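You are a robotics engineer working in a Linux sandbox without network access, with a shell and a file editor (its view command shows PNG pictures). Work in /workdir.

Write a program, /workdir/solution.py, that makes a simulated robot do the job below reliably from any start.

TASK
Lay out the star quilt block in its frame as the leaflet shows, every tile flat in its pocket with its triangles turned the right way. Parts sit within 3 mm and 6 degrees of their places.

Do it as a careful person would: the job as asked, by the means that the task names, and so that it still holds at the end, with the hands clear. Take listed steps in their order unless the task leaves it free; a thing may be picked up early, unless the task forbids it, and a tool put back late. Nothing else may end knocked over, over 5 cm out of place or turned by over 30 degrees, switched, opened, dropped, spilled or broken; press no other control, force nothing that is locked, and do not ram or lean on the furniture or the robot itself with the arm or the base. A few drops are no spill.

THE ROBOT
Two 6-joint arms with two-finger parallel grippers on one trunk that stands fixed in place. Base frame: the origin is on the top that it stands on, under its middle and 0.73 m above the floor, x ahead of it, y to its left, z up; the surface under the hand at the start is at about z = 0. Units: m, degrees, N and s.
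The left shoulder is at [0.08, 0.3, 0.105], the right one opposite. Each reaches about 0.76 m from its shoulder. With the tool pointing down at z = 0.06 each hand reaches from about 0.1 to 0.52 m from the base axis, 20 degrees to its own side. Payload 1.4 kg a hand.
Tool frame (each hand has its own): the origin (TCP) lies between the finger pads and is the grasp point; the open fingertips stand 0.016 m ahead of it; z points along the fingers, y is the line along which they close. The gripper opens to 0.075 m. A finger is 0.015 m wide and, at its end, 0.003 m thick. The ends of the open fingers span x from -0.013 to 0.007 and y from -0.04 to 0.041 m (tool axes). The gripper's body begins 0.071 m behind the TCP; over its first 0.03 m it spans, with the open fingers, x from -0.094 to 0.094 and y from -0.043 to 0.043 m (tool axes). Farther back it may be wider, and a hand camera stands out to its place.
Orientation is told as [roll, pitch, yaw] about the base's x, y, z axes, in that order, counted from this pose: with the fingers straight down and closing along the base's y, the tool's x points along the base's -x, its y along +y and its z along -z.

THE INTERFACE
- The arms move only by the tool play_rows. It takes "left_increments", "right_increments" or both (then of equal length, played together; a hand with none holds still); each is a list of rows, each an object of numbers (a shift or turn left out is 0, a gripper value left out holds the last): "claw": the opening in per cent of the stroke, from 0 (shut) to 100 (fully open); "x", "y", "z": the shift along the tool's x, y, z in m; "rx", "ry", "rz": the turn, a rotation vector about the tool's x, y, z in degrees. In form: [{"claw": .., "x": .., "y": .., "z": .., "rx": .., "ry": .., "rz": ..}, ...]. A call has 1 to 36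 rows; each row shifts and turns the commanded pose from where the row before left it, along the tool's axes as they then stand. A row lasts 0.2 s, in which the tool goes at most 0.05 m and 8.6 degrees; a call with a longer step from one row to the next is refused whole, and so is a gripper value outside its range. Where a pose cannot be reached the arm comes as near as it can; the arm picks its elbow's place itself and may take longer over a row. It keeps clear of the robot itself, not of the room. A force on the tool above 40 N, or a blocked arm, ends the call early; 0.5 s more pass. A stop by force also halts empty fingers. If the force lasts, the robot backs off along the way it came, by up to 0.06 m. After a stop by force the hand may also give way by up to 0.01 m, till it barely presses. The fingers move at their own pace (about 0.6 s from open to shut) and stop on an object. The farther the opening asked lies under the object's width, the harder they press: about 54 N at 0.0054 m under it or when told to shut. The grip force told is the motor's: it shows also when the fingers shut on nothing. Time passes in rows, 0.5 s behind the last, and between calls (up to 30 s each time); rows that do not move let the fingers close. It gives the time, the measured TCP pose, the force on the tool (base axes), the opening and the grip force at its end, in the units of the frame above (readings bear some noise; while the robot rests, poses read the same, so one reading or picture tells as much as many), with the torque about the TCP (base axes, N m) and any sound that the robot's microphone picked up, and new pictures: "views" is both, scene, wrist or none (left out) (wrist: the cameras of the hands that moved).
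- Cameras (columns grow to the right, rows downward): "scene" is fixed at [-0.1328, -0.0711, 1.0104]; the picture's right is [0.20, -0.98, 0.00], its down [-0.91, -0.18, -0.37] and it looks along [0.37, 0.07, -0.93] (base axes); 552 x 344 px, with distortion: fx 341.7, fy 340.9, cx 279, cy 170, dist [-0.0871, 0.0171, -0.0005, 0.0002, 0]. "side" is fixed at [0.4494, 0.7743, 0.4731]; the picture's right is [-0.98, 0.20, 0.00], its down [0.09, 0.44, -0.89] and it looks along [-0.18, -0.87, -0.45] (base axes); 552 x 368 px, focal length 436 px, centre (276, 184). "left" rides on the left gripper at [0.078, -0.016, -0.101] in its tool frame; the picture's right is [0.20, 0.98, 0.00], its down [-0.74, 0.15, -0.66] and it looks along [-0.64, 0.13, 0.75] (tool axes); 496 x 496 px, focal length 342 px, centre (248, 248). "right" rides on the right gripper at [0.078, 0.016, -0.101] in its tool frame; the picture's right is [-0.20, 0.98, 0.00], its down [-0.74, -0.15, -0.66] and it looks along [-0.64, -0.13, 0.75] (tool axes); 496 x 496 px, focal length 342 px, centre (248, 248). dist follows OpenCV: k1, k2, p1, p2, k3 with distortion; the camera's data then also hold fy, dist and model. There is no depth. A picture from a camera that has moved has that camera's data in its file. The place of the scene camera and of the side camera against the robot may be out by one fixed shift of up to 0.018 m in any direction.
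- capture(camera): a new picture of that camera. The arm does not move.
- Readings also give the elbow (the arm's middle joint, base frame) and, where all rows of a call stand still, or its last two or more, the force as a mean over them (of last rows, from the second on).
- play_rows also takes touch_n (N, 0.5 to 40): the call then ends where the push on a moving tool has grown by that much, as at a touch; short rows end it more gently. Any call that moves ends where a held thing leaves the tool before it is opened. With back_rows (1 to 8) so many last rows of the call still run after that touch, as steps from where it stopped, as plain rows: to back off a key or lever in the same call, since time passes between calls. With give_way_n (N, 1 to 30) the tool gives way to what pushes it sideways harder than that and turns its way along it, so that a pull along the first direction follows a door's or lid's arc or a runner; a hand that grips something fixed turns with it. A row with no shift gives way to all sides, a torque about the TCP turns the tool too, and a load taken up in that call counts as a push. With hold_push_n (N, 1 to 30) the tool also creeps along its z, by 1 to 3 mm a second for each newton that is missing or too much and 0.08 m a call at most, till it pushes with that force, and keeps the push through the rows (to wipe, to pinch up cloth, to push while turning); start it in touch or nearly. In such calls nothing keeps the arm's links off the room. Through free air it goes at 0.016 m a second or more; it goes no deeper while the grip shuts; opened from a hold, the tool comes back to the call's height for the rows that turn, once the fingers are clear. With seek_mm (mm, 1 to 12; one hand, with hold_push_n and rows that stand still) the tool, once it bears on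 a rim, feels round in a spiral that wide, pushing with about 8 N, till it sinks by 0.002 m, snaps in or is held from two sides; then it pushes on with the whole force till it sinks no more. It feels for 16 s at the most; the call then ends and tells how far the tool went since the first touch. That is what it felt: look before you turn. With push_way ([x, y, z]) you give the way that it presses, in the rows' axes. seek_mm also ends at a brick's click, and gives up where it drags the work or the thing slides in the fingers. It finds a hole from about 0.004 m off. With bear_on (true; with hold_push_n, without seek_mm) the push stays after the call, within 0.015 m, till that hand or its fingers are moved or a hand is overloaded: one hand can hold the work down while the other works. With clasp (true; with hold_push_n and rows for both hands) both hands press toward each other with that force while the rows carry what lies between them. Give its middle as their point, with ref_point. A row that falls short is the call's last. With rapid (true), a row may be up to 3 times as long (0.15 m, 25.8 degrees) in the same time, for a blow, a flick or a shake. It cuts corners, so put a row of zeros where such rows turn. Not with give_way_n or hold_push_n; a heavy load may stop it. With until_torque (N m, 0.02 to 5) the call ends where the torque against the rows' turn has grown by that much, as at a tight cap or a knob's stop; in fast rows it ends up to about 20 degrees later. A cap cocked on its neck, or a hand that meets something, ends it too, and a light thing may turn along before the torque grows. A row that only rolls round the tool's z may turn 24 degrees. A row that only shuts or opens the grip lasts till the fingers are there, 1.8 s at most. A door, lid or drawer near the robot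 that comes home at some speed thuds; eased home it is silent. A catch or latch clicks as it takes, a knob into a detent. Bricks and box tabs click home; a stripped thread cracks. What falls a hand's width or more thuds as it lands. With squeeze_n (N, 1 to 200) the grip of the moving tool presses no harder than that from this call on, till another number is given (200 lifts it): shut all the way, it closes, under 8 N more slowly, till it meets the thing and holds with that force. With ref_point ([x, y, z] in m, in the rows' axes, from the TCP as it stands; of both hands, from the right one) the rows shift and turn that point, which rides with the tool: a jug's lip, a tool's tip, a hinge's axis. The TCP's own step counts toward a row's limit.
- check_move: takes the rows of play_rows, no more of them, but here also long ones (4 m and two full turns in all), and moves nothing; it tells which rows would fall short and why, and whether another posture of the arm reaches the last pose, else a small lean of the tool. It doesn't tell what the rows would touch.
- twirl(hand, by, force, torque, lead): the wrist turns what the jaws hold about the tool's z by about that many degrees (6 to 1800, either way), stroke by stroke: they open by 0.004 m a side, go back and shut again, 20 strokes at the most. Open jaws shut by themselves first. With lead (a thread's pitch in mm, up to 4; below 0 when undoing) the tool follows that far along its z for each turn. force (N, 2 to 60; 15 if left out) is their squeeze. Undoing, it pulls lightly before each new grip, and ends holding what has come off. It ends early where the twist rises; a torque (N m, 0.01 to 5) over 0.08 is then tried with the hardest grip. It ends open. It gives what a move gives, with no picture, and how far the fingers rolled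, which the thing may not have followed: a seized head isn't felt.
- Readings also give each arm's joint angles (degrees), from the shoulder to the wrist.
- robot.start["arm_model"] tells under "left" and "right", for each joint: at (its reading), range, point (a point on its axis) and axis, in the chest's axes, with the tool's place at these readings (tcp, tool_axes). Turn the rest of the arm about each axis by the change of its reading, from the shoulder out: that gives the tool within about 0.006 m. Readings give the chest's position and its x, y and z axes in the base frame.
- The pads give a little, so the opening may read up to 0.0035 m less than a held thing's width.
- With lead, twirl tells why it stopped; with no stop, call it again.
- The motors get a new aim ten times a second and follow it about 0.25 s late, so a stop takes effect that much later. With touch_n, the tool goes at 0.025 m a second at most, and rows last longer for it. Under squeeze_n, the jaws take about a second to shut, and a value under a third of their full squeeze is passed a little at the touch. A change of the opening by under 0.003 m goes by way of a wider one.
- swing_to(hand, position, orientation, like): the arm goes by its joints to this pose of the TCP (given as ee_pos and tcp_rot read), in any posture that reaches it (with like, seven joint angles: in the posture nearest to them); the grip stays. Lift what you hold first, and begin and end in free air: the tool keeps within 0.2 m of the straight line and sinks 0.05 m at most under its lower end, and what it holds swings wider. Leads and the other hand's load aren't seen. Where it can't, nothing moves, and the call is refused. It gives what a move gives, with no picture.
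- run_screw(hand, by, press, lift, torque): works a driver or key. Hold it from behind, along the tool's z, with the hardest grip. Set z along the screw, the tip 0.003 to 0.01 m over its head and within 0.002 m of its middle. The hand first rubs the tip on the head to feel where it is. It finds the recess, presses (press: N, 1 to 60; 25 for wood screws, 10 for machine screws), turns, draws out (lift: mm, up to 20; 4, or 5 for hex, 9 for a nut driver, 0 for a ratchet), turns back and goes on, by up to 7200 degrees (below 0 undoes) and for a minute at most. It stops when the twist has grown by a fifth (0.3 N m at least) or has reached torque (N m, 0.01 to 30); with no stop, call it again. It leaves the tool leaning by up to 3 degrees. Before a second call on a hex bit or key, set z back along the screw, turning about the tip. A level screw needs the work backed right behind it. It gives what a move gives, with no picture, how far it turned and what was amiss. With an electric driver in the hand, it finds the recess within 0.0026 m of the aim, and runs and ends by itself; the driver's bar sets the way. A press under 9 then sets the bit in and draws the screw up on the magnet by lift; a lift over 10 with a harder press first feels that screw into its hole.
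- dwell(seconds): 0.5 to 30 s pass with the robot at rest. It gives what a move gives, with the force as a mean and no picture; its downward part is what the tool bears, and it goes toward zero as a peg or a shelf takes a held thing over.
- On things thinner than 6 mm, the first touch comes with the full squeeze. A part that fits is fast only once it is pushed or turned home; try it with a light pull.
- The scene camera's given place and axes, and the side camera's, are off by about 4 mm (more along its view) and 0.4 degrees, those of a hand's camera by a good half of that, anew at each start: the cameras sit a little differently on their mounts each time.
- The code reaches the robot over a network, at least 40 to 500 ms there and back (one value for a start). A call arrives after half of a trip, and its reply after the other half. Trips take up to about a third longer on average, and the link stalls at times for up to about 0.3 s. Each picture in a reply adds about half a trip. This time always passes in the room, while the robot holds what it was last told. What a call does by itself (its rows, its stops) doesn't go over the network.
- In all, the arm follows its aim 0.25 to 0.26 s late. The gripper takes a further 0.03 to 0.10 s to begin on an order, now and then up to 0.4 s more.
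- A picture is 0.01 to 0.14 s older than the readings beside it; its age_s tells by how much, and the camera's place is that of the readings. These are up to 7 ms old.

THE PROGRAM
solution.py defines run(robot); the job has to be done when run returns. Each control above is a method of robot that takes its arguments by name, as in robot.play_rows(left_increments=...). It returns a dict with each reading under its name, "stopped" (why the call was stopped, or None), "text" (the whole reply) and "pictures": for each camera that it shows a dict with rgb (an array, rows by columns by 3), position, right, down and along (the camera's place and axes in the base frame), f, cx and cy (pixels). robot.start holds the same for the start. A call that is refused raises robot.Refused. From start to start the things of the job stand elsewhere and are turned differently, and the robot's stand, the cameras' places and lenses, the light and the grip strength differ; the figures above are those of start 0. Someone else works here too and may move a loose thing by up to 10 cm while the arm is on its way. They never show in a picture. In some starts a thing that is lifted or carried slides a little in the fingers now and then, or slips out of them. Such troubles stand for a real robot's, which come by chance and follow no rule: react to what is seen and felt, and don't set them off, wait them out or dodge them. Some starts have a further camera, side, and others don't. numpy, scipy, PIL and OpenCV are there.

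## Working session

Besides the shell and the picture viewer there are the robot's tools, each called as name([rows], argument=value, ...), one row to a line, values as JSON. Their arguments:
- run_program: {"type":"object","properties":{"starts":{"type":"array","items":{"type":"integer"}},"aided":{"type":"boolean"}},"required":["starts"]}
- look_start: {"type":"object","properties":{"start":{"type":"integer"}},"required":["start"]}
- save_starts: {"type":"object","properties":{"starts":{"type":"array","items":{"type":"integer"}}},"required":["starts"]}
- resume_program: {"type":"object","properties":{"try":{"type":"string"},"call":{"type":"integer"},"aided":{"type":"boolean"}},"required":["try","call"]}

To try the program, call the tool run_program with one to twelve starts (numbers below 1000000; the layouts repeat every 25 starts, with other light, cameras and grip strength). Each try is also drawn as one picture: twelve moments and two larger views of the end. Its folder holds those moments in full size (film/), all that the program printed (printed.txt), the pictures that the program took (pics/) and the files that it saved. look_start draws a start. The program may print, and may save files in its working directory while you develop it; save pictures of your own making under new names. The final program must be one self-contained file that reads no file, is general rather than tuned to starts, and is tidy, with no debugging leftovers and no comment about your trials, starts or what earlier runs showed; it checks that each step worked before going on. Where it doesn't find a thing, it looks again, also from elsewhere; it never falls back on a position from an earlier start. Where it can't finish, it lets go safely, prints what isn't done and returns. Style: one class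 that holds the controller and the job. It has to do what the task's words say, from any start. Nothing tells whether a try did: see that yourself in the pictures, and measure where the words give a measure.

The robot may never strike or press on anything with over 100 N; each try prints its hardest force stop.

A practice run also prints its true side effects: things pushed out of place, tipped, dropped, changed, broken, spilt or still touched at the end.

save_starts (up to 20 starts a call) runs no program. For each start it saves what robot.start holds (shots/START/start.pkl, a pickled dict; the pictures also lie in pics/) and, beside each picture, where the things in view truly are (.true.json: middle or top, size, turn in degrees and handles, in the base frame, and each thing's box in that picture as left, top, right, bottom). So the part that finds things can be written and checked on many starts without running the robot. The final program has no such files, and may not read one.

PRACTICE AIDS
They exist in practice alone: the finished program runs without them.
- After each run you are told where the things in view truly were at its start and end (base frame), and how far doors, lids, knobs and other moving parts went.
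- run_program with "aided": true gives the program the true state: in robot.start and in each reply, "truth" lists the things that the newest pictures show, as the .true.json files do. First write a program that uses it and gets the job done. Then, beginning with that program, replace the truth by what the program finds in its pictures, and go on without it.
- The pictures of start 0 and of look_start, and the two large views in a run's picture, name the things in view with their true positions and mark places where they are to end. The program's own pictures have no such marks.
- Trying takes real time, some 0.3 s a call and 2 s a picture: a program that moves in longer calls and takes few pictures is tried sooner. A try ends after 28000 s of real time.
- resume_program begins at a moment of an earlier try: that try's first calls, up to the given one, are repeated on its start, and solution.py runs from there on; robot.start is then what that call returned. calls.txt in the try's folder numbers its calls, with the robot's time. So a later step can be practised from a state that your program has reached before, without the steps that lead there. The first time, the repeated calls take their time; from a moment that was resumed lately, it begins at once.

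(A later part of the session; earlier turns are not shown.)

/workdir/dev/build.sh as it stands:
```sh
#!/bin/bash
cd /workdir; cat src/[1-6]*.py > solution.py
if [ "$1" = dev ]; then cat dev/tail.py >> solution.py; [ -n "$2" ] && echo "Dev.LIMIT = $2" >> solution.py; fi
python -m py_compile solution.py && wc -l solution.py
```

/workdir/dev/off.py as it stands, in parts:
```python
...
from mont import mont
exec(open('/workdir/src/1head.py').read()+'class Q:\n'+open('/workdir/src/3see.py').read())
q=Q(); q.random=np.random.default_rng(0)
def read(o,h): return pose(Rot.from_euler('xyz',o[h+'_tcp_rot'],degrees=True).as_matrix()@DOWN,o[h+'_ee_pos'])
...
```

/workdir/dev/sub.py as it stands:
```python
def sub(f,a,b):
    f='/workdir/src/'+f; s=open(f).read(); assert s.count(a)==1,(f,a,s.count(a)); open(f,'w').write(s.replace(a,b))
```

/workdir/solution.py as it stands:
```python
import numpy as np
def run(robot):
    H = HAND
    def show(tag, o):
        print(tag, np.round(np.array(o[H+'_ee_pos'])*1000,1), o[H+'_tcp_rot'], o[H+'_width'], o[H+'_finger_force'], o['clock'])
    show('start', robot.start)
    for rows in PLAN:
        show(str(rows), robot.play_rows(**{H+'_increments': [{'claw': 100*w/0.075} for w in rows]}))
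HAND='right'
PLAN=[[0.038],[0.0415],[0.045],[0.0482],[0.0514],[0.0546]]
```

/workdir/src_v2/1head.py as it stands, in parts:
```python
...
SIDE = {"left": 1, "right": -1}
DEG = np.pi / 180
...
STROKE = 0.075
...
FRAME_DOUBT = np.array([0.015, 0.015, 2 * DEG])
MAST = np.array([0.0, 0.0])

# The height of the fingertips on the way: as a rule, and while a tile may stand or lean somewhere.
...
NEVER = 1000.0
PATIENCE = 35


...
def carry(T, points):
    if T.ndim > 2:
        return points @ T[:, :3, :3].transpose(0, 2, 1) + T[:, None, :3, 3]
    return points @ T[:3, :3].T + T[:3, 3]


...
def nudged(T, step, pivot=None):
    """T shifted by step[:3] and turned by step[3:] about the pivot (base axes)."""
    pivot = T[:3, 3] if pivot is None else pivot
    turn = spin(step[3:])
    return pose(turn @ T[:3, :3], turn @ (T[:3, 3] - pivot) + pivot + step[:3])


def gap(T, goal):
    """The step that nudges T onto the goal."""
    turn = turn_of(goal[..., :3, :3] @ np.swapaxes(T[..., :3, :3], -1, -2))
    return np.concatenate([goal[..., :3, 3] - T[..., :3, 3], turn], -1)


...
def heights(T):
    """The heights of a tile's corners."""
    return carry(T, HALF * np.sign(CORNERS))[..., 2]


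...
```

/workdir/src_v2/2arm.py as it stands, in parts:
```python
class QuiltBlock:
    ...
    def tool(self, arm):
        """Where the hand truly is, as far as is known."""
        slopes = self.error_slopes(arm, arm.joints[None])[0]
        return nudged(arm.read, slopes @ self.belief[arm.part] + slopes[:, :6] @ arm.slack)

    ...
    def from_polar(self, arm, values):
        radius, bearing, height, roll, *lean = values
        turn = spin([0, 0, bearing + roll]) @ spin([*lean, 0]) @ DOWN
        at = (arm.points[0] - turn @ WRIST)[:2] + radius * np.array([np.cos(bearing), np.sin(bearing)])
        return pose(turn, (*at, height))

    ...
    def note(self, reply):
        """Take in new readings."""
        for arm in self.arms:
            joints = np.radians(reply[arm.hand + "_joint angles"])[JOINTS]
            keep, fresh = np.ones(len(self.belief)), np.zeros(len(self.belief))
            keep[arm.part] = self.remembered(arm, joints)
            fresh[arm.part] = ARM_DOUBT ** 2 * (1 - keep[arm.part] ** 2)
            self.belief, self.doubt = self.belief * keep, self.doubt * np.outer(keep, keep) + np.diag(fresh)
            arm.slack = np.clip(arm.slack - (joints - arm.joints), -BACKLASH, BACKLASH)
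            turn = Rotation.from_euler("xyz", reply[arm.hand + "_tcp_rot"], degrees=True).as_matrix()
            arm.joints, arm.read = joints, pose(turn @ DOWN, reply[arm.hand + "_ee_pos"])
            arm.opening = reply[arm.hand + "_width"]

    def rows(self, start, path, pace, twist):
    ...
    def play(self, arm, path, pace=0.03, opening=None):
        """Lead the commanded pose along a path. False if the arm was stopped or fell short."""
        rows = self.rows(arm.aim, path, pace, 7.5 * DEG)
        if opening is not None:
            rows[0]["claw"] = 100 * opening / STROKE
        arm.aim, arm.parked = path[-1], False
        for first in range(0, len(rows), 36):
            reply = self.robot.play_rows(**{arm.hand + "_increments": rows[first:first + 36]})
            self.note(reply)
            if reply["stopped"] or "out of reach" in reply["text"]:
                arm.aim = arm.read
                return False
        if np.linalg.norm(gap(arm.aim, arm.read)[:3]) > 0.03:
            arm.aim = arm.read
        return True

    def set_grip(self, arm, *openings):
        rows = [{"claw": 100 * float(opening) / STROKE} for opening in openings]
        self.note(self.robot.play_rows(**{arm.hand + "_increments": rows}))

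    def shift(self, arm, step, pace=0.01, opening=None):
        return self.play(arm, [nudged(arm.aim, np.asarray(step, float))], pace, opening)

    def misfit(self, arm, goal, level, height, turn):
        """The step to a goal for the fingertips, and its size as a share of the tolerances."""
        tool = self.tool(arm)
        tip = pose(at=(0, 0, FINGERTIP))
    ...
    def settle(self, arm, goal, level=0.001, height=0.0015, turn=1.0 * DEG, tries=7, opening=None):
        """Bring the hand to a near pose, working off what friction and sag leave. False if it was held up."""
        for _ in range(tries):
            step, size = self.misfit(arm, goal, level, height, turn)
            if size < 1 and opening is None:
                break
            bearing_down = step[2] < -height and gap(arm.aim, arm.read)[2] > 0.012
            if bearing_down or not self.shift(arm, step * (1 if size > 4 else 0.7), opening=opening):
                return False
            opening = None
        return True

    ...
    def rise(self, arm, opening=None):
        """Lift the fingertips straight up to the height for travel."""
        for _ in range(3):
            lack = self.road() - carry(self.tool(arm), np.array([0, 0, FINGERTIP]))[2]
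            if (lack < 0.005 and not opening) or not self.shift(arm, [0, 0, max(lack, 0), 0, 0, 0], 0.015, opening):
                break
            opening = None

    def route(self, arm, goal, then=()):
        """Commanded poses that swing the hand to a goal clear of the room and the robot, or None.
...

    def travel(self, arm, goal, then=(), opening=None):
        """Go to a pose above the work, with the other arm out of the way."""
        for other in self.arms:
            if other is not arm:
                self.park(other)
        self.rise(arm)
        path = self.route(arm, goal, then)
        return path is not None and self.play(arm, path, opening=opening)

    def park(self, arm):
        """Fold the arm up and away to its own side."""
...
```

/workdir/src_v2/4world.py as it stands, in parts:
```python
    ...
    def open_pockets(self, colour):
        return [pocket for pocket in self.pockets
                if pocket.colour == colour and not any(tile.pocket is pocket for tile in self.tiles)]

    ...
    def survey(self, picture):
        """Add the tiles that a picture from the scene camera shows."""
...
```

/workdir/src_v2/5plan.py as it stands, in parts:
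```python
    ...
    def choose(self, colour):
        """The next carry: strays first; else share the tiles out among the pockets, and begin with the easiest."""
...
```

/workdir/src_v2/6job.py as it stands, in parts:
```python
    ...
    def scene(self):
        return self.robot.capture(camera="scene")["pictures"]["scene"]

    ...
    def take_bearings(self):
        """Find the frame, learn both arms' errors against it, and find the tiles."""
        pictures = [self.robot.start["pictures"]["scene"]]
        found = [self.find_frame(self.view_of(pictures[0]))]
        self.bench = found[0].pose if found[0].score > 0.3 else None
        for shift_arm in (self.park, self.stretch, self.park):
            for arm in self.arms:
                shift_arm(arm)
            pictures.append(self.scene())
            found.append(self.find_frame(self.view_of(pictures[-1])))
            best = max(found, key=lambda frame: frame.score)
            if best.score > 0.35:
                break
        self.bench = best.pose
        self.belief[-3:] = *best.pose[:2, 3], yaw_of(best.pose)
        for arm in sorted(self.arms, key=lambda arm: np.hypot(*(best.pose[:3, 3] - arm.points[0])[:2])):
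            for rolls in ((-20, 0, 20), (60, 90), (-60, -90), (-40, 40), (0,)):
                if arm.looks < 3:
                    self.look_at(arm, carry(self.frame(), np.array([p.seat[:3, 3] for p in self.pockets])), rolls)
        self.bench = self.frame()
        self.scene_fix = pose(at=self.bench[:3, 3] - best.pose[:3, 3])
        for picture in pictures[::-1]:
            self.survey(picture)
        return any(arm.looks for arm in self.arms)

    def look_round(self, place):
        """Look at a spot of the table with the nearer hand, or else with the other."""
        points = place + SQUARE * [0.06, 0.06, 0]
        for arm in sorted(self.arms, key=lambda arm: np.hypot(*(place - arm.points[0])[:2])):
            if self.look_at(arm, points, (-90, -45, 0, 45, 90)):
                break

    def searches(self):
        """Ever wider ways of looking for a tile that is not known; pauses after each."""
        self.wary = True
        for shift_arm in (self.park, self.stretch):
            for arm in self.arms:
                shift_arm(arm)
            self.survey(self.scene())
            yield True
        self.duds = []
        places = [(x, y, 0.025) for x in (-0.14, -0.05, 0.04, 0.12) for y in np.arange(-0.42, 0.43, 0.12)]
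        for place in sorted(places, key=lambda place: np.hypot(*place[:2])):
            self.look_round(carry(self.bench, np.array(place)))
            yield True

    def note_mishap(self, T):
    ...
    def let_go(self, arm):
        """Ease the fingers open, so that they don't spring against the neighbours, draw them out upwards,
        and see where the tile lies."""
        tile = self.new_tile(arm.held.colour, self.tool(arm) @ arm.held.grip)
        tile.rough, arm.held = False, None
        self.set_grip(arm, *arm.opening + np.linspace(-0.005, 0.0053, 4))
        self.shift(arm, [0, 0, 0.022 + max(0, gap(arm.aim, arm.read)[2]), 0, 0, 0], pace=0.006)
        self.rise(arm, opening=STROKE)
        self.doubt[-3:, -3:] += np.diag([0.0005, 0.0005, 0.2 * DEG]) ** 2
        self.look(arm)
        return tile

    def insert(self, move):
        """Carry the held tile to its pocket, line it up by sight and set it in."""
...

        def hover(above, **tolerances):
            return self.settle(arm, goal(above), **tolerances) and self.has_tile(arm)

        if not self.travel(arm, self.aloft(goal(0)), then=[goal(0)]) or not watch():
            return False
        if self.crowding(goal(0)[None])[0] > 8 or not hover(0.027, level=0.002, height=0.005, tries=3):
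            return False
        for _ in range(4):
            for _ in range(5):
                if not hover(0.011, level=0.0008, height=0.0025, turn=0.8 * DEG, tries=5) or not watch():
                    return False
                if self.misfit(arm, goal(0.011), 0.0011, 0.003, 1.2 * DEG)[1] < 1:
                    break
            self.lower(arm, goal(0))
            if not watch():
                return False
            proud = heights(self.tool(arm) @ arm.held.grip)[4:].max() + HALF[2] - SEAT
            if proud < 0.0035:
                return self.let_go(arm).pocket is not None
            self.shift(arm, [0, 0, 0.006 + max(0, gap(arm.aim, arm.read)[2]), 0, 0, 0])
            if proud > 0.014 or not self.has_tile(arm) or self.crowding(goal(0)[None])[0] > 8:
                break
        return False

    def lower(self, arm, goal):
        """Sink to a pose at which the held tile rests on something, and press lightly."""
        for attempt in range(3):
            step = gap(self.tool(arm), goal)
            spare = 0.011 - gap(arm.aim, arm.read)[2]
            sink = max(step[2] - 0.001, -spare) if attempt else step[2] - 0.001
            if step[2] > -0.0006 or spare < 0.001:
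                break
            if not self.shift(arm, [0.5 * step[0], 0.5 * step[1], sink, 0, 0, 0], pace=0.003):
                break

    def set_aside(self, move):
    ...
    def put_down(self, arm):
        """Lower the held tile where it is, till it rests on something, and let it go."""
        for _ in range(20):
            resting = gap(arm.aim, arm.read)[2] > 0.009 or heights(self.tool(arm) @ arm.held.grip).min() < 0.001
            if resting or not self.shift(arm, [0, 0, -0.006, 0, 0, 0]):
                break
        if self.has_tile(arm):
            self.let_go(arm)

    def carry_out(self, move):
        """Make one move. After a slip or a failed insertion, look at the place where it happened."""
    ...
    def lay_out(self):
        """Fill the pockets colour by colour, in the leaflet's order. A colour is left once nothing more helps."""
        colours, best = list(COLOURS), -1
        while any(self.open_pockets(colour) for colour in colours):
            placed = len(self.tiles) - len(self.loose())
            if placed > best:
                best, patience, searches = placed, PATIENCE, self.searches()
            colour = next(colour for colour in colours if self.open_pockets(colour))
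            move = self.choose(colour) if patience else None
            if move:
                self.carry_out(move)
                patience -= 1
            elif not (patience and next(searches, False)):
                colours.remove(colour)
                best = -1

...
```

```bash
cd /workdir && python - <<'E'
import sys; sys.path.insert(0,'dev')
from sub import sub
sub('1head.py',"""PATIENCE = 35
""","""PATIENCE = 600.0
""")
sub('1head.py',"""MAST = np.array([0.0, 0.0])
""","""# How far the hand may trail its command in free air.
LAG = np.r_[[0.005] * 3, [1 * DEG] * 3]
MAST = np.array([0.0, 0.0])
""")
sub('2arm.py','''        """Take in new readings."""
''','''        """Take in new readings."""
        self.clock = reply["clock"]
''')
sub('2arm.py','''            arm.opening = reply[arm.hand + "_width"]
''','''            arm.opening, arm.upthrust = reply[arm.hand + "_width"], reply[arm.hand + "_ft_force"][2]
''')
sub('2arm.py','''        if np.linalg.norm(gap(arm.aim, arm.read)[:3]) > 0.03:
            arm.aim = arm.read
        return True

    def set_grip(self, arm, *openings):
        rows = [{"claw": 100 * float(opening) / STROKE} for opening in openings]
        self.note(self.robot.play_rows(**{arm.hand + "_increments": rows}))
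''','''        return True

    def set_grip(self, arm, opening):
        self.note(self.robot.play_rows(**{arm.hand + "_increments": [{"claw": 100 * float(opening) / STROKE}]}))

    def press(self, arm):
        """How far the command lies under the hand."""
        return gap(arm.aim, arm.read)[2]

    def bears_down(self, arm):
        return self.press(arm) > 0.012 and arm.upthrust > 4
''')
sub('2arm.py','''            bearing_down = step[2] < -height and gap(arm.aim, arm.read)[2] > 0.012
            if bearing_down or not self.shift(arm, step * (1 if size > 4 else 0.7), opening=opening):
''','''            held_up = step[2] < -height and self.bears_down(arm)
            if held_up or not self.shift(arm, step * (1 if size > 4 else 0.7), opening=opening):
''')
sub('2arm.py','''    def travel(self, arm, goal, then=(), opening=None):
        """Go to a pose above the work, with the other arm out of the way."""
        for other in self.arms:
            if other is not arm:
                self.park(other)
        self.rise(arm)
        path = self.route(arm, goal, then)
        return path is not None and self.play(arm, path, opening=opening)
''','''    def swing(self, arm, goal, then=(), opening=None):
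        """Rise and go to a pose in free air. There the command lies near the reading, which sets
        the record of it right again after a row that fell short."""
        self.rise(arm)
        path = self.route(arm, goal, then)
        arrived = path is not None and self.play(arm, path, opening=opening)
        arm.aim = nudged(arm.read, np.clip(gap(arm.read, arm.aim), -LAG, LAG))
        return arrived

    def travel(self, arm, goal, then=(), opening=None):
        """Go to a pose above the work, with the other arm out of the way."""
        for other in self.arms:
            if other is not arm:
                self.park(other)
        return self.swing(arm, goal, then, opening)
''')
sub('2arm.py','''                self.rise(arm)
                path = self.route(arm, goal)
                arm.parked = path is not None and self.play(arm, path)
''','''                arm.parked = self.swing(arm, goal)
''')
sub('6job.py','''        self.rise(arm)
        path = self.route(arm, self.from_polar(arm, [0.34, -SIDE[arm.hand] * 10 * DEG, 0.12, 0, 0, 0]))
        return path is not None and self.play(arm, path)
''','''        self.swing(arm, self.from_polar(arm, [0.34, -SIDE[arm.hand] * 10 * DEG, 0.12, 0, 0, 0]))
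''')
sub('6job.py','''np.array([p.seat[:3, 3] for p in self.pockets])), rolls)
''','''np.array([p.seat[:3, 3] for p in self.pockets])), rolls)
            pictures.insert(0, self.scene())
''')
sub('6job.py','''            self.look_round(carry(self.bench, np.array(place)))
''','''            self.look_round(carry(self.bench, np.array(place)))
            self.survey(self.scene())
''')
sub('6job.py','''        self.set_grip(arm, *arm.opening + np.linspace(-0.005, 0.0053, 4))
        self.shift(arm, [0, 0, 0.022 + max(0, gap(arm.aim, arm.read)[2]), 0, 0, 0], pace=0.006)
''','''        for opening in arm.opening + np.linspace(-0.005, 0.005, 4):
            self.set_grip(arm, opening)
        self.shift(arm, [0, 0, 0.022 + max(0, self.press(arm)), 0, 0, 0], pace=0.006)
''')
sub('6job.py','''        for _ in range(4):
            for _ in range(5):''','''        for allowance in (0.0025, 0.003, 0.0035, 0.0035):
            for _ in range(5):''')
sub('6job.py','''            if proud < 0.0035:''','''            if proud < allowance:''')
sub('6job.py','''0.006 + max(0, gap(arm.aim, arm.read)[2])''','''0.006 + max(0, self.press(arm))''')
sub('6job.py','''            spare = 0.011 - gap(arm.aim, arm.read)[2]
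            sink = max(step[2] - 0.001, -spare) if attempt else step[2] - 0.001
            if step[2] > -0.0006 or spare < 0.001:
                break
            if not self.shift(arm, [0.5 * step[0], 0.5 * step[1], sink, 0, 0, 0], pace=0.003):
                break
''','''            spare = 0.011 - self.press(arm) if attempt else np.inf
            if step[2] > -0.0006 or spare < 0.001:
                break
            if not self.shift(arm, [*0.5 * step[:2], max(step[2] - 0.001, -spare), 0, 0, 0], pace=0.003):
                break
''')
sub('6job.py','''            resting = gap(arm.aim, arm.read)[2] > 0.009 or heights(self.tool(arm) @ arm.held.grip).min() < 0.001
''','''            resting = self.bears_down(arm) or heights(self.tool(arm) @ arm.held.grip).min() < 0.001
''')
sub('6job.py','''        for _ in range(20):
            resting''','''        for _ in range(30):
            resting''')
sub('6job.py','''                best, patience, searches = placed, PATIENCE, self.searches()
            colour = next(colour for colour in colours if self.open_pockets(colour))
            move = self.choose(colour) if patience else None
            if move:
                self.carry_out(move)
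                patience -= 1
            elif not (patience and next(searches, False)):
''','''                best, deadline, searches = placed, self.clock + PATIENCE, self.searches()
            colour = next(colour for colour in colours if self.open_pockets(colour))
            move = self.choose(colour) if self.clock < deadline else None
            if move:
                self.carry_out(move)
            elif not (self.clock < deadline and next(searches, False)):
''')
E
grep -n "gap(arm.aim" src/*.py; sed -n '/def take_bearings/,/return any/p' src/6job.py
```

```text
src/2arm.py:153:        return gap(arm.aim, arm.read)[2]
    def take_bearings(self):
        """Find the frame, learn both arms' errors against it, and find the tiles."""
        pictures = [self.robot.start["pictures"]["scene"]]
        found = [self.find_frame(self.view_of(pictures[0]))]
        self.bench = found[0].pose if found[0].score > 0.3 else None
        for shift_arm in (self.park, self.stretch, self.park):
            for arm in self.arms:
                shift_arm(arm)
            pictures.append(self.scene())
            found.append(self.find_frame(self.view_of(pictures[-1])))
            best = max(found, key=lambda frame: frame.score)
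            if best.score > 0.35:
                break
        self.bench = best.pose
        self.belief[-3:] = *best.pose[:2, 3], yaw_of(best.pose)
        for arm in sorted(self.arms, key=lambda arm: np.hypot(*(best.pose[:3, 3] - arm.points[0])[:2])):
            for rolls in ((-20, 0, 20), (60, 90), (-60, -90), (-40, 40), (0,)):
                if arm.looks < 3:
                    self.look_at(arm, carry(self.frame(), np.array([p.seat[:3, 3] for p in self.pockets])), rolls)
            pictures.insert(0, self.scene())
        self.bench = self.frame()
        self.scene_fix = pose(at=self.bench[:3, 3] - best.pose[:3, 3])
        for picture in pictures[::-1]:
            self.survey(picture)
        return any(arm.looks for arm in self.arms)
```

```bash
cd /workdir && dev/build.sh dev && echo "Dev.DROPS = 0.007; Dev.MOST = 4" >> solution.py && python - <<'E'
# crude undefined-name check
import ast,builtins
src=open('/workdir/solution.py').read(); t=ast.parse(src)
cls=[n for n in t.body if isinstance(n,ast.ClassDef) and n.name=='QuiltBlock'][0]
meth={f.name for f in cls.body if isinstance(f,ast.FunctionDef)}
attrs={n.attr for n in ast.walk(cls) if isinstance(n,ast.Attribute) and isinstance(n.value,ast.Name) and n.value.id=='self' and isinstance(n.ctx,ast.Store)}
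used={n.attr for n in ast.walk(cls) if isinstance(n,ast.Attribute) and isinstance(n.value,ast.Name) and n.value.id=='self' and isinstance(n.ctx,ast.Load)}
print('undefined',used-meth-attrs,'unused',(meth|attrs)-used)
E
```

```text
1602 solution.py
undefined set() unused {'run', '__init__'}
```

run_program(starts=[62,63,64,65,66,67,68,69,70,71,72,73], aided=true)

```text
start 62: the program ran to its end; ended at 851 s after 601 calls; force stops 0; side effects: none; picture: runs/020_start62/film.png
truly, at the start (base frame, m): blue pinwheel tile middle [0.24, -0.255, 0.021], turned 102.0 degrees; blue pinwheel tile middle [0.284, -0.33, 0.021], turned 0.0 degrees; blue pinwheel tile middle [0.312, -0.477, 0.01], turned -149.0 degrees; blue pinwheel tile middle [0.398, 0.053, 0.021], turned 81.0 degrees; gold point tile middle [0.178, 0.157, 0.021], turned 89.0 degrees; gold point tile middle [0.383, -0.385, 0.021], turned 43.0 degrees; gold point tile middle [0.137, 0.001, 0.01], turned 68.0 degrees; gold point tile middle [0.307, -0.258, 0.021], turned 81.0 degrees; gold point tile middle [0.171, -0.46, 0.017], turned 127.0 degrees; gold point tile middle [0.216, -0.37, 0.021], turned 79.0 degrees; gold point tile middle [0.285, 0.229, 0.021], turned -40.0 degrees; gold point tile middle [0.259, 0.06, 0.021], turned -136.0 degrees; green square tile middle [0.364, 0.158, 0.021], turned 82.0 degrees; green square tile middle [0.397, -0.29, 0.021], turned 91.0 degrees; green square tile middle [0.302, 0.142, 0.021], turned -178.0 degrees; green square tile middle [0.203, 0.237, 0.021], turned -74.0 degrees
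truly, at the end (base frame, m): blue pinwheel tile middle [0.275, -0.126, 0.029], turned -90.0 degrees; blue pinwheel tile middle [0.329, -0.074, 0.029], turned 90.0 degrees; blue pinwheel tile middle [0.275, -0.074, 0.029], turned 180.0 degrees; blue pinwheel tile middle [0.329, -0.126, 0.029], turned 0.0 degrees; gold point tile middle [0.277, -0.021, 0.029], turned 0.0 degrees; gold point tile middle [0.382, -0.126, 0.029], turned 0.0 degrees; gold point tile middle [0.329, -0.022, 0.029], turned 90.0 degrees; gold point tile middle [0.277, -0.179, 0.029], turned -90.0 degrees; gold point tile middle [0.381, -0.074, 0.029], turned -90.0 degrees; gold point tile middle [0.223, -0.127, 0.029], turned 90.0 degrees; gold point tile middle [0.224, -0.073, 0.029], turned 180.0 degrees; gold point tile middle [0.329, -0.18, 0.029], turned 180.0 degrees; green square tile middle [0.381, -0.02, 0.029], turned 180.0 degrees; green square tile middle [0.381, -0.18, 0.029], turned 90.0 degrees; green square tile middle [0.223, -0.178, 0.029], turned 90.0 degrees; green square tile middle [0.223, -0.021, 0.029], turned 180.0 degrees
The star block is laid out.

start 63: the program ran to its end; ended at 992 s after 825 calls; force stops 0; side effects: none; picture: runs/020_start63/film.png
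truly, at the start (base frame, m): blue pinwheel tile middle [0.137, -0.119, 0.01], turned 5.0 degrees; blue pinwheel tile middle [0.267, -0.245, 0.021], turned 138.0 degrees; blue pinwheel tile middle [0.305, -0.327, 0.021], turned -149.0 degrees; blue pinwheel tile middle [0.382, 0.168, 0.021], turned -91.0 degrees; gold point tile middle [0.222, 0.242, 0.021], turned 0.0 degrees; gold point tile middle [0.394, -0.259, 0.021], turned -18.0 degrees; gold point tile middle [0.198, 0.165, 0.021], turned 33.0 degrees; gold point tile middle [0.287, -0.17, 0.021], turned -143.0 degrees; gold point tile middle [0.155, -0.385, 0.01], turned -171.0 degrees; gold point tile middle [0.153, -0.208, 0.017], turned -35.0 degrees; gold point tile middle [0.349, 0.315, 0.021], turned 69.0 degrees; gold point tile middle [0.302, 0.168, 0.021], turned -89.0 degrees; green square tile middle [0.393, 0.231, 0.021], turned 91.0 degrees; green square tile middle [0.382, -0.168, 0.021], turned 177.0 degrees; green square tile middle [0.302, 0.242, 0.021], turned -178.0 degrees; green square tile middle [0.24, 0.332, 0.021], turned 65.0 degrees
truly, at the end (base frame, m): blue pinwheel tile middle [0.329, -0.027, 0.029], turned 0.0 degrees; blue pinwheel tile middle [0.276, 0.025, 0.029], turned -180.0 degrees; blue pinwheel tile middle [0.277, -0.027, 0.029], turned -90.0 degrees; blue pinwheel tile middle [0.329, 0.027, 0.029], turned 90.0 degrees; gold point tile middle [0.223, -0.026, 0.029], turned 90.0 degrees; gold point tile middle [0.33, -0.079, 0.029], turned -180.0 degrees; gold point tile middle [0.275, 0.079, 0.029], turned 0.0 degrees; gold point tile middle [0.224, 0.025, 0.029], turned -180.0 degrees; gold point tile middle [0.276, -0.079, 0.029], turned -90.0 degrees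; gold point tile middle [0.381, -0.025, 0.029], turned 0.0 degrees; gold point tile middle [0.327, 0.08, 0.029], turned 90.0 degrees; gold point tile middle [0.381, 0.027, 0.029], turned -90.0 degrees; green square tile middle [0.381, 0.079, 0.029], turned -90.0 degrees; green square tile middle [0.381, -0.079, 0.029], turned -179.0 degrees; green square tile middle [0.223, 0.079, 0.029], turned -180.0 degrees; green square tile middle [0.224, -0.08, 0.029], turned 90.0 degrees
The star block is laid out.

start 64: the program ran to its end; ended at 772 s after 680 calls; force stops 0; side effects: none; picture: runs/020_start64/film.png
truly, at the start (base frame, m): blue pinwheel tile middle [0.225, -0.354, 0.021], turned -73.0 degrees; blue pinwheel tile middle [0.331, -0.469, 0.021], turned -106.0 degrees; blue pinwheel tile middle [0.319, -0.559, 0.017], turned -151.0 degrees; blue pinwheel tile middle [0.382, -0.032, 0.021], turned -91.0 degrees; gold point tile middle [0.222, 0.042, 0.021], turned 0.0 degrees; gold point tile middle [0.41, -0.483, 0.021], turned 159.0 degrees; gold point tile middle [0.222, -0.032, 0.021], turned -93.0 degrees; gold point tile middle [0.302, -0.368, 0.021], turned 2.0 degrees; gold point tile middle [0.237, -0.564, 0.017], turned 155.0 degrees; gold point tile middle [0.139, -0.423, 0.01], turned 0.0 degrees; gold point tile middle [0.334, 0.114, 0.021], turned 99.0 degrees; gold point tile middle [0.302, -0.032, 0.021], turned -89.0 degrees; green square tile middle [0.427, 0.065, 0.021], turned 75.0 degrees; green square tile middle [0.382, -0.368, 0.021], turned 177.0 degrees; green square tile middle [0.302, 0.042, 0.021], turned -178.0 degrees; green square tile middle [0.222, 0.116, 0.021], turned -177.0 degrees
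truly, at the end (base frame, m): blue pinwheel tile middle [0.275, -0.228, 0.029], turned -90.0 degrees; blue pinwheel tile middle [0.329, -0.175, 0.029], turned 90.0 degrees; blue pinwheel tile middle [0.328, -0.227, 0.029], turned 1.0 degrees; blue pinwheel tile middle [0.275, -0.174, 0.029], turned -179.0 degrees; gold point tile middle [0.329, -0.122, 0.029], turned 90.0 degrees; gold point tile middle [0.329, -0.28, 0.029], turned -180.0 degrees; gold point tile middle [0.275, -0.279, 0.029], turned -90.0 degrees; gold point tile middle [0.382, -0.226, 0.029], turned 0.0 degrees; gold point tile middle [0.381, -0.175, 0.029], turned -90.0 degrees; gold point tile middle [0.224, -0.226, 0.029], turned 90.0 degrees; gold point tile middle [0.275, -0.122, 0.029], turned 0.0 degrees; gold point tile middle [0.223, -0.175, 0.029], turned -180.0 degrees; green square tile middle [0.381, -0.121, 0.029], turned -90.0 degrees; green square tile middle [0.223, -0.28, 0.029], turned 90.0 degrees; green square tile middle [0.38, -0.28, 0.029], turned 90.0 degrees; green square tile middle [0.223, -0.122, 0.029], turned 0.0 degrees
The star block is laid out.

start 65: the program ran to its end; ended at 869 s after 856 calls; force stops 0; side effects: none; picture: runs/020_start65/film.png
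truly, at the start (base frame, m): blue pinwheel tile middle [0.156, -0.223, 0.017], turned -31.0 degrees; blue pinwheel tile middle [0.323, -0.285, 0.021], turned 92.0 degrees; blue pinwheel tile middle [0.34, -0.425, 0.01], turned 102.0 degrees; blue pinwheel tile middle [0.382, 0.118, 0.021], turned -91.0 degrees; gold point tile middle [0.222, 0.192, 0.021], turned 0.0 degrees; gold point tile middle [0.417, -0.301, 0.021], turned 179.0 degrees; gold point tile middle [0.222, 0.118, 0.021], turned -93.0 degrees; gold point tile middle [0.302, -0.218, 0.021], turned 2.0 degrees; gold point tile middle [0.15, -0.418, 0.01], turned -71.0 degrees; gold point tile middle [0.223, -0.333, 0.021], turned -132.0 degrees; gold point tile middle [0.278, 0.278, 0.021], turned 157.0 degrees; gold point tile middle [0.302, 0.118, 0.021], turned -89.0 degrees; green square tile middle [0.411, 0.215, 0.021], turned 146.0 degrees; green square tile middle [0.382, -0.218, 0.021], turned 177.0 degrees; green square tile middle [0.324, 0.201, 0.021], turned -155.0 degrees; green square tile middle [0.146, 0.252, 0.01], turned 11.0 degrees
truly, at the end (base frame, m): blue pinwheel tile middle [0.327, -0.077, 0.029], turned 0.0 degrees; blue pinwheel tile middle [0.328, -0.023, 0.029], turned 90.0 degrees; blue pinwheel tile middle [0.276, -0.024, 0.029], turned -180.0 degrees; blue pinwheel tile middle [0.275, -0.076, 0.029], turned -90.0 degrees; gold point tile middle [0.222, -0.023, 0.029], turned 180.0 degrees; gold point tile middle [0.276, 0.029, 0.029], turned 0.0 degrees; gold point tile middle [0.328, -0.128, 0.029], turned 180.0 degrees; gold point tile middle [0.276, -0.129, 0.029], turned -90.0 degrees; gold point tile middle [0.381, -0.076, 0.029], turned 0.0 degrees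; gold point tile middle [0.381, -0.024, 0.029], turned -90.0 degrees; gold point tile middle [0.328, 0.028, 0.029], turned 90.0 degrees; gold point tile middle [0.223, -0.077, 0.029], turned 90.0 degrees; green square tile middle [0.222, -0.13, 0.029], turned 90.0 degrees; green square tile middle [0.38, -0.13, 0.029], turned -180.0 degrees; green square tile middle [0.222, 0.029, 0.029], turned 90.0 degrees; green square tile middle [0.381, 0.03, 0.029], turned 90.0 degrees
The star block is laid out.

start 66: the program ran to its end; ended at 915 s after 829 calls; force stops 0; side effects: none; picture: runs/020_start66/film.png
truly, at the start (base frame, m): blue pinwheel tile middle [0.146, -0.177, 0.016], turned -113.0 degrees; blue pinwheel tile middle [0.334, -0.259, 0.021], turned -78.0 degrees; blue pinwheel tile middle [0.326, -0.337, 0.021], turned 116.0 degrees; blue pinwheel tile middle [0.373, 0.162, 0.021], turned 52.0 degrees; gold point tile middle [0.184, 0.271, 0.021], turned 82.0 degrees; gold point tile middle [0.427, -0.271, 0.021], turned 161.0 degrees; gold point tile middle [0.143, 0.189, 0.015], turned 150.0 degrees; gold point tile middle [0.302, -0.168, 0.021], turned 2.0 degrees; gold point tile middle [0.225, -0.377, 0.01], turned -4.0 degrees; gold point tile middle [0.222, -0.242, 0.021], turned -176.0 degrees; gold point tile middle [0.302, 0.316, 0.021], turned 4.0 degrees; gold point tile middle [0.302, 0.168, 0.021], turned -89.0 degrees; green square tile middle [0.376, 0.3, 0.021], turned -155.0 degrees; green square tile middle [0.382, -0.168, 0.021], turned 177.0 degrees; green square tile middle [0.302, 0.242, 0.021], turned -178.0 degrees; green square tile middle [0.206, 0.339, 0.021], turned 76.0 degrees
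truly, at the end (base frame, m): blue pinwheel tile middle [0.276, -0.025, 0.029], turned -90.0 degrees; blue pinwheel tile middle [0.328, -0.025, 0.029], turned 0.0 degrees; blue pinwheel tile middle [0.327, 0.028, 0.029], turned 90.0 degrees; blue pinwheel tile middle [0.276, 0.028, 0.029], turned -180.0 degrees; gold point tile middle [0.275, -0.079, 0.029], turned -90.0 degrees; gold point tile middle [0.38, -0.026, 0.029], turned 0.0 degrees; gold point tile middle [0.327, 0.081, 0.029], turned 90.0 degrees; gold point tile middle [0.223, 0.026, 0.029], turned -180.0 degrees; gold point tile middle [0.223, -0.025, 0.029], turned 90.0 degrees; gold point tile middle [0.327, -0.078, 0.029], turned -180.0 degrees; gold point tile middle [0.275, 0.08, 0.029], turned 0.0 degrees; gold point tile middle [0.381, 0.028, 0.029], turned -90.0 degrees; green square tile middle [0.223, 0.08, 0.029], turned -180.0 degrees; green square tile middle [0.381, -0.078, 0.029], turned -180.0 degrees; green square tile middle [0.381, 0.081, 0.029], turned -180.0 degrees; green square tile middle [0.224, -0.079, 0.029], turned -90.0 degrees
The star block is laid out.

start 67: the program ran to its end; ended at 634 s after 627 calls; force stops 0; side effects: none; picture: runs/020_start67/film.png
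truly, at the start (base frame, m): blue pinwheel tile middle [0.222, -0.268, 0.021], turned -5.0 degrees; blue pinwheel tile middle [0.328, -0.386, 0.021], turned -96.0 degrees; blue pinwheel tile middle [0.364, -0.479, 0.01], turned -6.0 degrees; blue pinwheel tile middle [0.382, 0.068, 0.021], turned -91.0 degrees; gold point tile middle [0.222, 0.142, 0.021], turned 0.0 degrees; gold point tile middle [0.475, -0.377, 0.01], turned 64.0 degrees; gold point tile middle [0.222, 0.068, 0.021], turned -93.0 degrees; gold point tile middle [0.302, -0.268, 0.021], turned 2.0 degrees; gold point tile middle [0.201, -0.424, 0.021], turned -158.0 degrees; gold point tile middle [0.222, -0.342, 0.021], turned -176.0 degrees; gold point tile middle [0.254, 0.21, 0.021], turned 162.0 degrees; gold point tile middle [0.302, 0.068, 0.021], turned -89.0 degrees; green square tile middle [0.455, 0.19, 0.016], turned -60.0 degrees; green square tile middle [0.382, -0.268, 0.021], turned 177.0 degrees; green square tile middle [0.302, 0.142, 0.021], turned -178.0 degrees; green square tile middle [0.177, 0.239, 0.021], turned 131.0 degrees
truly, at the end (base frame, m): blue pinwheel tile middle [0.328, -0.127, 0.029], turned 0.0 degrees; blue pinwheel tile middle [0.277, -0.127, 0.029], turned -90.0 degrees; blue pinwheel tile middle [0.329, -0.073, 0.029], turned 90.0 degrees; blue pinwheel tile middle [0.275, -0.074, 0.029], turned -180.0 degrees; gold point tile middle [0.277, -0.02, 0.029], turned 0.0 degrees; gold point tile middle [0.382, -0.125, 0.029], turned 0.0 degrees; gold point tile middle [0.223, -0.127, 0.029], turned 90.0 degrees; gold point tile middle [0.328, -0.021, 0.029], turned 91.0 degrees; gold point tile middle [0.329, -0.179, 0.029], turned -180.0 degrees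; gold point tile middle [0.277, -0.179, 0.029], turned -90.0 degrees; gold point tile middle [0.224, -0.073, 0.029], turned 180.0 degrees; gold point tile middle [0.381, -0.074, 0.029], turned -90.0 degrees; green square tile middle [0.223, -0.021, 0.029], turned -90.0 degrees; green square tile middle [0.223, -0.179, 0.029], turned -179.0 degrees; green square tile middle [0.382, -0.179, 0.029], turned 90.0 degrees; green square tile middle [0.382, -0.02, 0.029], turned 0.0 degrees
The star block is laid out.

start 68: the program ran to its end; ended at 607 s after 569 calls; force stops 0; side effects: none; picture: runs/020_start68/film.png
truly, at the start (base frame, m): blue pinwheel tile middle [0.184, -0.357, 0.021], turned 48.0 degrees; blue pinwheel tile middle [0.325, -0.445, 0.021], turned -154.0 degrees; blue pinwheel tile middle [0.324, -0.557, 0.018], turned 45.0 degrees; blue pinwheel tile middle [0.382, -0.032, 0.021], turned -91.0 degrees; gold point tile middle [0.186, 0.021, 0.021], turned -180.0 degrees; gold point tile middle [0.415, -0.531, 0.021], turned 52.0 degrees; gold point tile middle [0.138, -0.055, 0.01], turned 108.0 degrees; gold point tile middle [0.302, -0.368, 0.021], turned 2.0 degrees; gold point tile middle [0.206, -0.596, 0.01], turned 67.0 degrees; gold point tile middle [0.148, -0.452, 0.015], turned 85.0 degrees; gold point tile middle [0.294, 0.129, 0.021], turned -98.0 degrees; gold point tile middle [0.302, -0.032, 0.021], turned -89.0 degrees; green square tile middle [0.397, 0.027, 0.021], turned -7.0 degrees; green square tile middle [0.382, -0.368, 0.021], turned 177.0 degrees; green square tile middle [0.302, 0.042, 0.021], turned -178.0 degrees; green square tile middle [0.148, 0.086, 0.016], turned -105.0 degrees
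truly, at the end (base frame, m): blue pinwheel tile middle [0.275, -0.175, 0.029], turned -180.0 degrees; blue pinwheel tile middle [0.275, -0.227, 0.029], turned -90.0 degrees; blue pinwheel tile middle [0.329, -0.173, 0.029], turned 90.0 degrees; blue pinwheel tile middle [0.328, -0.226, 0.029], turned 0.0 degrees; gold point tile middle [0.329, -0.122, 0.029], turned 90.0 degrees; gold point tile middle [0.277, -0.279, 0.029], turned -90.0 degrees; gold point tile middle [0.223, -0.226, 0.029], turned 90.0 degrees; gold point tile middle [0.275, -0.121, 0.029], turned 0.0 degrees; gold point tile middle [0.222, -0.175, 0.029], turned -180.0 degrees; gold point tile middle [0.328, -0.28, 0.029], turned -180.0 degrees; gold point tile middle [0.382, -0.227, 0.029], turned 0.0 degrees; gold point tile middle [0.382, -0.175, 0.029], turned -90.0 degrees; green square tile middle [0.38, -0.121, 0.029], turned 0.0 degrees; green square tile middle [0.382, -0.28, 0.029], turned -180.0 degrees; green square tile middle [0.224, -0.121, 0.029], turned -180.0 degrees; green square tile middle [0.223, -0.28, 0.029], turned -90.0 degrees
The star block is laid out.

start 69: the program ran to its end; ended at 818 s after 747 calls; force stops 0; side effects: none; picture: runs/020_start69/film.png
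truly, at the start (base frame, m): blue pinwheel tile middle [0.145, -0.035, 0.01], turned 87.0 degrees; blue pinwheel tile middle [0.302, -0.142, 0.021], turned -180.0 degrees; blue pinwheel tile middle [0.351, -0.21, 0.021], turned 113.0 degrees; blue pinwheel tile middle [0.382, 0.268, 0.021], turned -91.0 degrees; gold point tile middle [0.192, 0.338, 0.021], turned 133.0 degrees; gold point tile middle [0.382, -0.142, 0.021], turned 4.0 degrees; gold point tile middle [0.233, 0.27, 0.021], turned -92.0 degrees; gold point tile middle [0.309, -0.061, 0.021], turned 114.0 degrees; gold point tile middle [0.193, -0.293, 0.01], turned -96.0 degrees; gold point tile middle [0.135, -0.188, 0.01], turned -126.0 degrees; gold point tile middle [0.314, 0.41, 0.021], turned -53.0 degrees; gold point tile middle [0.302, 0.268, 0.021], turned -89.0 degrees; green square tile middle [0.381, 0.361, 0.021], turned 91.0 degrees; green square tile middle [0.382, -0.068, 0.021], turned 177.0 degrees; green square tile middle [0.302, 0.342, 0.021], turned -178.0 degrees; green square tile middle [0.131, 0.431, 0.01], turned -21.0 degrees
truly, at the end (base frame, m): blue pinwheel tile middle [0.276, 0.125, 0.029], turned -179.0 degrees; blue pinwheel tile middle [0.277, 0.074, 0.029], turned -89.0 degrees; blue pinwheel tile middle [0.329, 0.073, 0.029], turned 1.0 degrees; blue pinwheel tile middle [0.328, 0.127, 0.029], turned 91.0 degrees; gold point tile middle [0.275, 0.178, 0.029], turned 1.0 degrees; gold point tile middle [0.223, 0.073, 0.029], turned 91.0 degrees; gold point tile middle [0.382, 0.127, 0.029], turned -90.0 degrees; gold point tile middle [0.33, 0.021, 0.029], turned -179.0 degrees; gold point tile middle [0.276, 0.02, 0.029], turned -89.0 degrees; gold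 point tile middle [0.382, 0.075, 0.029], turned 1.0 degrees; gold point tile middle [0.329, 0.179, 0.029], turned 91.0 degrees; gold point tile middle [0.223, 0.124, 0.029], turned -179.0 degrees; green square tile middle [0.223, 0.178, 0.029], turned -179.0 degrees; green square tile middle [0.382, 0.02, 0.029], turned -180.0 degrees; green square tile middle [0.225, 0.019, 0.029], turned 91.0 degrees; green square tile middle [0.381, 0.179, 0.029], turned 1.0 degrees
The star block is laid out.

start 70: the program ran to its end; ended at 792 s after 787 calls; force stops 0; side effects: none; picture: runs/020_start70/film.png
truly, at the start (base frame, m): blue pinwheel tile middle [0.157, -0.074, 0.016], turned 0.0 degrees; blue pinwheel tile middle [0.302, -0.142, 0.021], turned -180.0 degrees; blue pinwheel tile middle [0.294, -0.284, 0.01], turned 104.0 degrees; blue pinwheel tile middle [0.382, 0.268, 0.021], turned -91.0 degrees; gold point tile middle [0.151, 0.331, 0.016], turned 133.0 degrees; gold point tile middle [0.376, -0.208, 0.021], turned -126.0 degrees; gold point tile middle [0.139, 0.248, 0.01], turned -171.0 degrees; gold point tile middle [0.302, -0.068, 0.021], turned 2.0 degrees; gold point tile middle [0.224, -0.273, 0.01], turned 179.0 degrees; gold point tile middle [0.178, -0.181, 0.021], turned -32.0 degrees; gold point tile middle [0.288, 0.419, 0.021], turned -11.0 degrees; gold point tile middle [0.302, 0.268, 0.021], turned -89.0 degrees; green square tile middle [0.367, 0.362, 0.021], turned -174.0 degrees; green square tile middle [0.382, -0.068, 0.021], turned 177.0 degrees; green square tile middle [0.289, 0.346, 0.021], turned 58.0 degrees; green square tile middle [0.153, 0.434, 0.017], turned -54.0 degrees
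truly, at the end (base frame, m): blue pinwheel tile middle [0.33, 0.127, 0.029], turned 90.0 degrees; blue pinwheel tile middle [0.277, 0.074, 0.029], turned -90.0 degrees; blue pinwheel tile middle [0.329, 0.074, 0.029], turned 0.0 degrees; blue pinwheel tile middle [0.276, 0.126, 0.029], turned 180.0 degrees; gold point tile middle [0.276, 0.18, 0.029], turned 0.0 degrees; gold point tile middle [0.277, 0.021, 0.029], turned -90.0 degrees; gold point tile middle [0.224, 0.126, 0.029], turned 180.0 degrees; gold point tile middle [0.382, 0.074, 0.029], turned 0.0 degrees; gold point tile middle [0.329, 0.02, 0.029], turned 180.0 degrees; gold point tile middle [0.224, 0.073, 0.029], turned 90.0 degrees; gold point tile middle [0.329, 0.179, 0.029], turned 90.0 degrees; gold point tile middle [0.382, 0.127, 0.029], turned -90.0 degrees; green square tile middle [0.223, 0.021, 0.029], turned 180.0 degrees; green square tile middle [0.382, 0.02, 0.029], turned 180.0 degrees; green square tile middle [0.225, 0.18, 0.029], turned 90.0 degrees; green square tile middle [0.383, 0.179, 0.029], turned 90.0 degrees
The star block is laid out.

start 71: the program ran to its end; ended at 847 s after 664 calls; force stops 0; side effects: none; picture: runs/020_start71/film.png
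truly, at the start (base frame, m): blue pinwheel tile middle [0.199, -0.367, 0.021], turned 120.0 degrees; blue pinwheel tile middle [0.302, -0.442, 0.021], turned -180.0 degrees; blue pinwheel tile middle [0.327, -0.523, 0.021], turned -17.0 degrees; blue pinwheel tile middle [0.382, -0.032, 0.021], turned -91.0 degrees; gold point tile middle [0.222, 0.042, 0.021], turned 0.0 degrees; gold point tile middle [0.399, -0.473, 0.021], turned -134.0 degrees; gold point tile middle [0.147, -0.009, 0.016], turned -147.0 degrees; gold point tile middle [0.302, -0.368, 0.021], turned 2.0 degrees; gold point tile middle [0.209, -0.583, 0.01], turned -57.0 degrees; gold point tile middle [0.138, -0.498, 0.01], turned 94.0 degrees; gold point tile middle [0.302, 0.116, 0.021], turned 4.0 degrees; gold point tile middle [0.302, -0.032, 0.021], turned -89.0 degrees; green square tile middle [0.399, 0.071, 0.021], turned -66.0 degrees; green square tile middle [0.382, -0.368, 0.021], turned 177.0 degrees; green square tile middle [0.311, 0.035, 0.021], turned 119.0 degrees; green square tile middle [0.147, 0.094, 0.016], turned -35.0 degrees
truly, at the end (base frame, m): blue pinwheel tile middle [0.277, -0.173, 0.029], turned 180.0 degrees; blue pinwheel tile middle [0.275, -0.227, 0.029], turned -90.0 degrees; blue pinwheel tile middle [0.329, -0.174, 0.029], turned 90.0 degrees; blue pinwheel tile middle [0.328, -0.226, 0.029], turned 0.0 degrees; gold point tile middle [0.382, -0.227, 0.029], turned 0.0 degrees; gold point tile middle [0.328, -0.279, 0.029], turned -180.0 degrees; gold point tile middle [0.329, -0.121, 0.029], turned 90.0 degrees; gold point tile middle [0.275, -0.279, 0.029], turned -90.0 degrees; gold point tile middle [0.223, -0.173, 0.029], turned -180.0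 degrees; gold point tile middle [0.224, -0.226, 0.029], turned 90.0 degrees; gold point tile middle [0.381, -0.174, 0.029], turned -90.0 degrees; gold point tile middle [0.277, -0.122, 0.029], turned 0.0 degrees; green square tile middle [0.223, -0.12, 0.029], turned 180.0 degrees; green square tile middle [0.381, -0.12, 0.029], turned -180.0 degrees; green square tile middle [0.224, -0.28, 0.029], turned 90.0 degrees; green square tile middle [0.382, -0.279, 0.029], turned 90.0 degrees
The star block is laid out.

start 72: the program ran to its end; ended at 876 s after 773 calls; force stops 0; side effects: none; picture: runs/020_start72/film.png
truly, at the start (base frame, m): blue pinwheel tile middle [0.148, -0.243, 0.01], turned 92.0 degrees; blue pinwheel tile middle [0.302, -0.342, 0.021], turned -180.0 degrees; blue pinwheel tile middle [0.266, -0.479, 0.01], turned 87.0 degrees; blue pinwheel tile middle [0.382, 0.068, 0.021], turned -91.0 degrees; gold point tile middle [0.222, 0.142, 0.021], turned 0.0 degrees; gold point tile middle [0.41, -0.381, 0.021], turned 87.0 degrees; gold point tile middle [0.153, 0.099, 0.017], turned -149.0 degrees; gold point tile middle [0.302, -0.268, 0.021], turned 2.0 degrees; gold point tile middle [0.222, -0.416, 0.021], turned 94.0 degrees; gold point tile middle [0.222, -0.342, 0.021], turned -176.0 degrees; gold point tile middle [0.344, 0.226, 0.021], turned 130.0 degrees; gold point tile middle [0.302, 0.068, 0.021], turned -89.0 degrees; green square tile middle [0.427, 0.162, 0.021], turned -109.0 degrees; green square tile middle [0.382, -0.268, 0.021], turned 177.0 degrees; green square tile middle [0.34, 0.136, 0.021], turned 54.0 degrees; green square tile middle [0.189, 0.231, 0.021], turned -118.0 degrees
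truly, at the end (base frame, m): blue pinwheel tile middle [0.329, -0.074, 0.029], turned 90.0 degrees; blue pinwheel tile middle [0.329, -0.125, 0.029], turned 0.0 degrees; blue pinwheel tile middle [0.276, -0.073, 0.029], turned -180.0 degrees; blue pinwheel tile middle [0.276, -0.127, 0.029], turned -90.0 degrees; gold point tile middle [0.277, -0.021, 0.029], turned -1.0 degrees; gold point tile middle [0.33, -0.179, 0.029], turned -180.0 degrees; gold point tile middle [0.224, -0.127, 0.029], turned 90.0 degrees; gold point tile middle [0.382, -0.073, 0.029], turned -90.0 degrees; gold point tile middle [0.328, -0.02, 0.029], turned 90.0 degrees; gold point tile middle [0.277, -0.178, 0.029], turned -90.0 degrees; gold point tile middle [0.224, -0.074, 0.029], turned -180.0 degrees; gold point tile middle [0.382, -0.125, 0.029], turned 0.0 degrees; green square tile middle [0.382, -0.179, 0.029], turned -180.0 degrees; green square tile middle [0.223, -0.18, 0.029], turned -180.0 degrees; green square tile middle [0.382, -0.021, 0.029], turned -90.0 degrees; green square tile middle [0.225, -0.021, 0.029], turned -90.0 degrees
The star block is laid out.

start 73: the program ran to its end; ended at 786 s after 620 calls; force stops 0; side effects: none; picture: runs/020_start73/film.png
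truly, at the start (base frame, m): blue pinwheel tile middle [0.205, -0.156, 0.021], turned -31.0 degrees; blue pinwheel tile middle [0.302, -0.242, 0.021], turned -180.0 degrees; blue pinwheel tile middle [0.266, -0.411, 0.01], turned 102.0 degrees; blue pinwheel tile middle [0.365, 0.178, 0.021], turned -18.0 degrees; gold point tile middle [0.189, 0.258, 0.021], turned 90.0 degrees; gold point tile middle [0.359, -0.235, 0.021], turned -91.0 degrees; gold point tile middle [0.146, 0.152, 0.01], turned -79.0 degrees; gold point tile middle [0.302, -0.168, 0.021], turned 2.0 degrees; gold point tile middle [0.181, -0.356, 0.018], turned -36.0 degrees; gold point tile middle [0.142, -0.247, 0.01], turned 88.0 degrees; gold point tile middle [0.302, 0.316, 0.021], turned 4.0 degrees; gold point tile middle [0.302, 0.168, 0.021], turned -89.0 degrees; green square tile middle [0.382, 0.242, 0.021], turned -91.0 degrees; green square tile middle [0.396, -0.173, 0.021], turned -103.0 degrees; green square tile middle [0.256, 0.241, 0.021], turned -81.0 degrees; green square tile middle [0.222, 0.316, 0.021], turned -177.0 degrees
truly, at the end (base frame, m): blue pinwheel tile middle [0.328, -0.028, 0.029], turned 0.0 degrees; blue pinwheel tile middle [0.276, -0.027, 0.029], turned -91.0 degrees; blue pinwheel tile middle [0.276, 0.025, 0.029], turned 180.0 degrees; blue pinwheel tile middle [0.328, 0.026, 0.029], turned 90.0 degrees; gold point tile middle [0.223, -0.026, 0.029], turned 90.0 degrees; gold point tile middle [0.222, 0.025, 0.029], turned 180.0 degrees; gold point tile middle [0.38, 0.026, 0.029], turned -90.0 degrees; gold point tile middle [0.38, -0.028, 0.029], turned 0.0 degrees; gold point tile middle [0.275, 0.078, 0.029], turned 0.0 degrees; gold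 point tile middle [0.327, -0.08, 0.029], turned 180.0 degrees; gold point tile middle [0.274, -0.079, 0.029], turned -90.0 degrees; gold point tile middle [0.327, 0.079, 0.029], turned 90.0 degrees; green square tile middle [0.224, 0.079, 0.029], turned 180.0 degrees; green square tile middle [0.381, -0.079, 0.029], turned -90.0 degrees; green square tile middle [0.222, -0.079, 0.029], turned -90.0 degrees; green square tile middle [0.382, 0.079, 0.029], turned 0.0 degrees
The star block is laid out.
```

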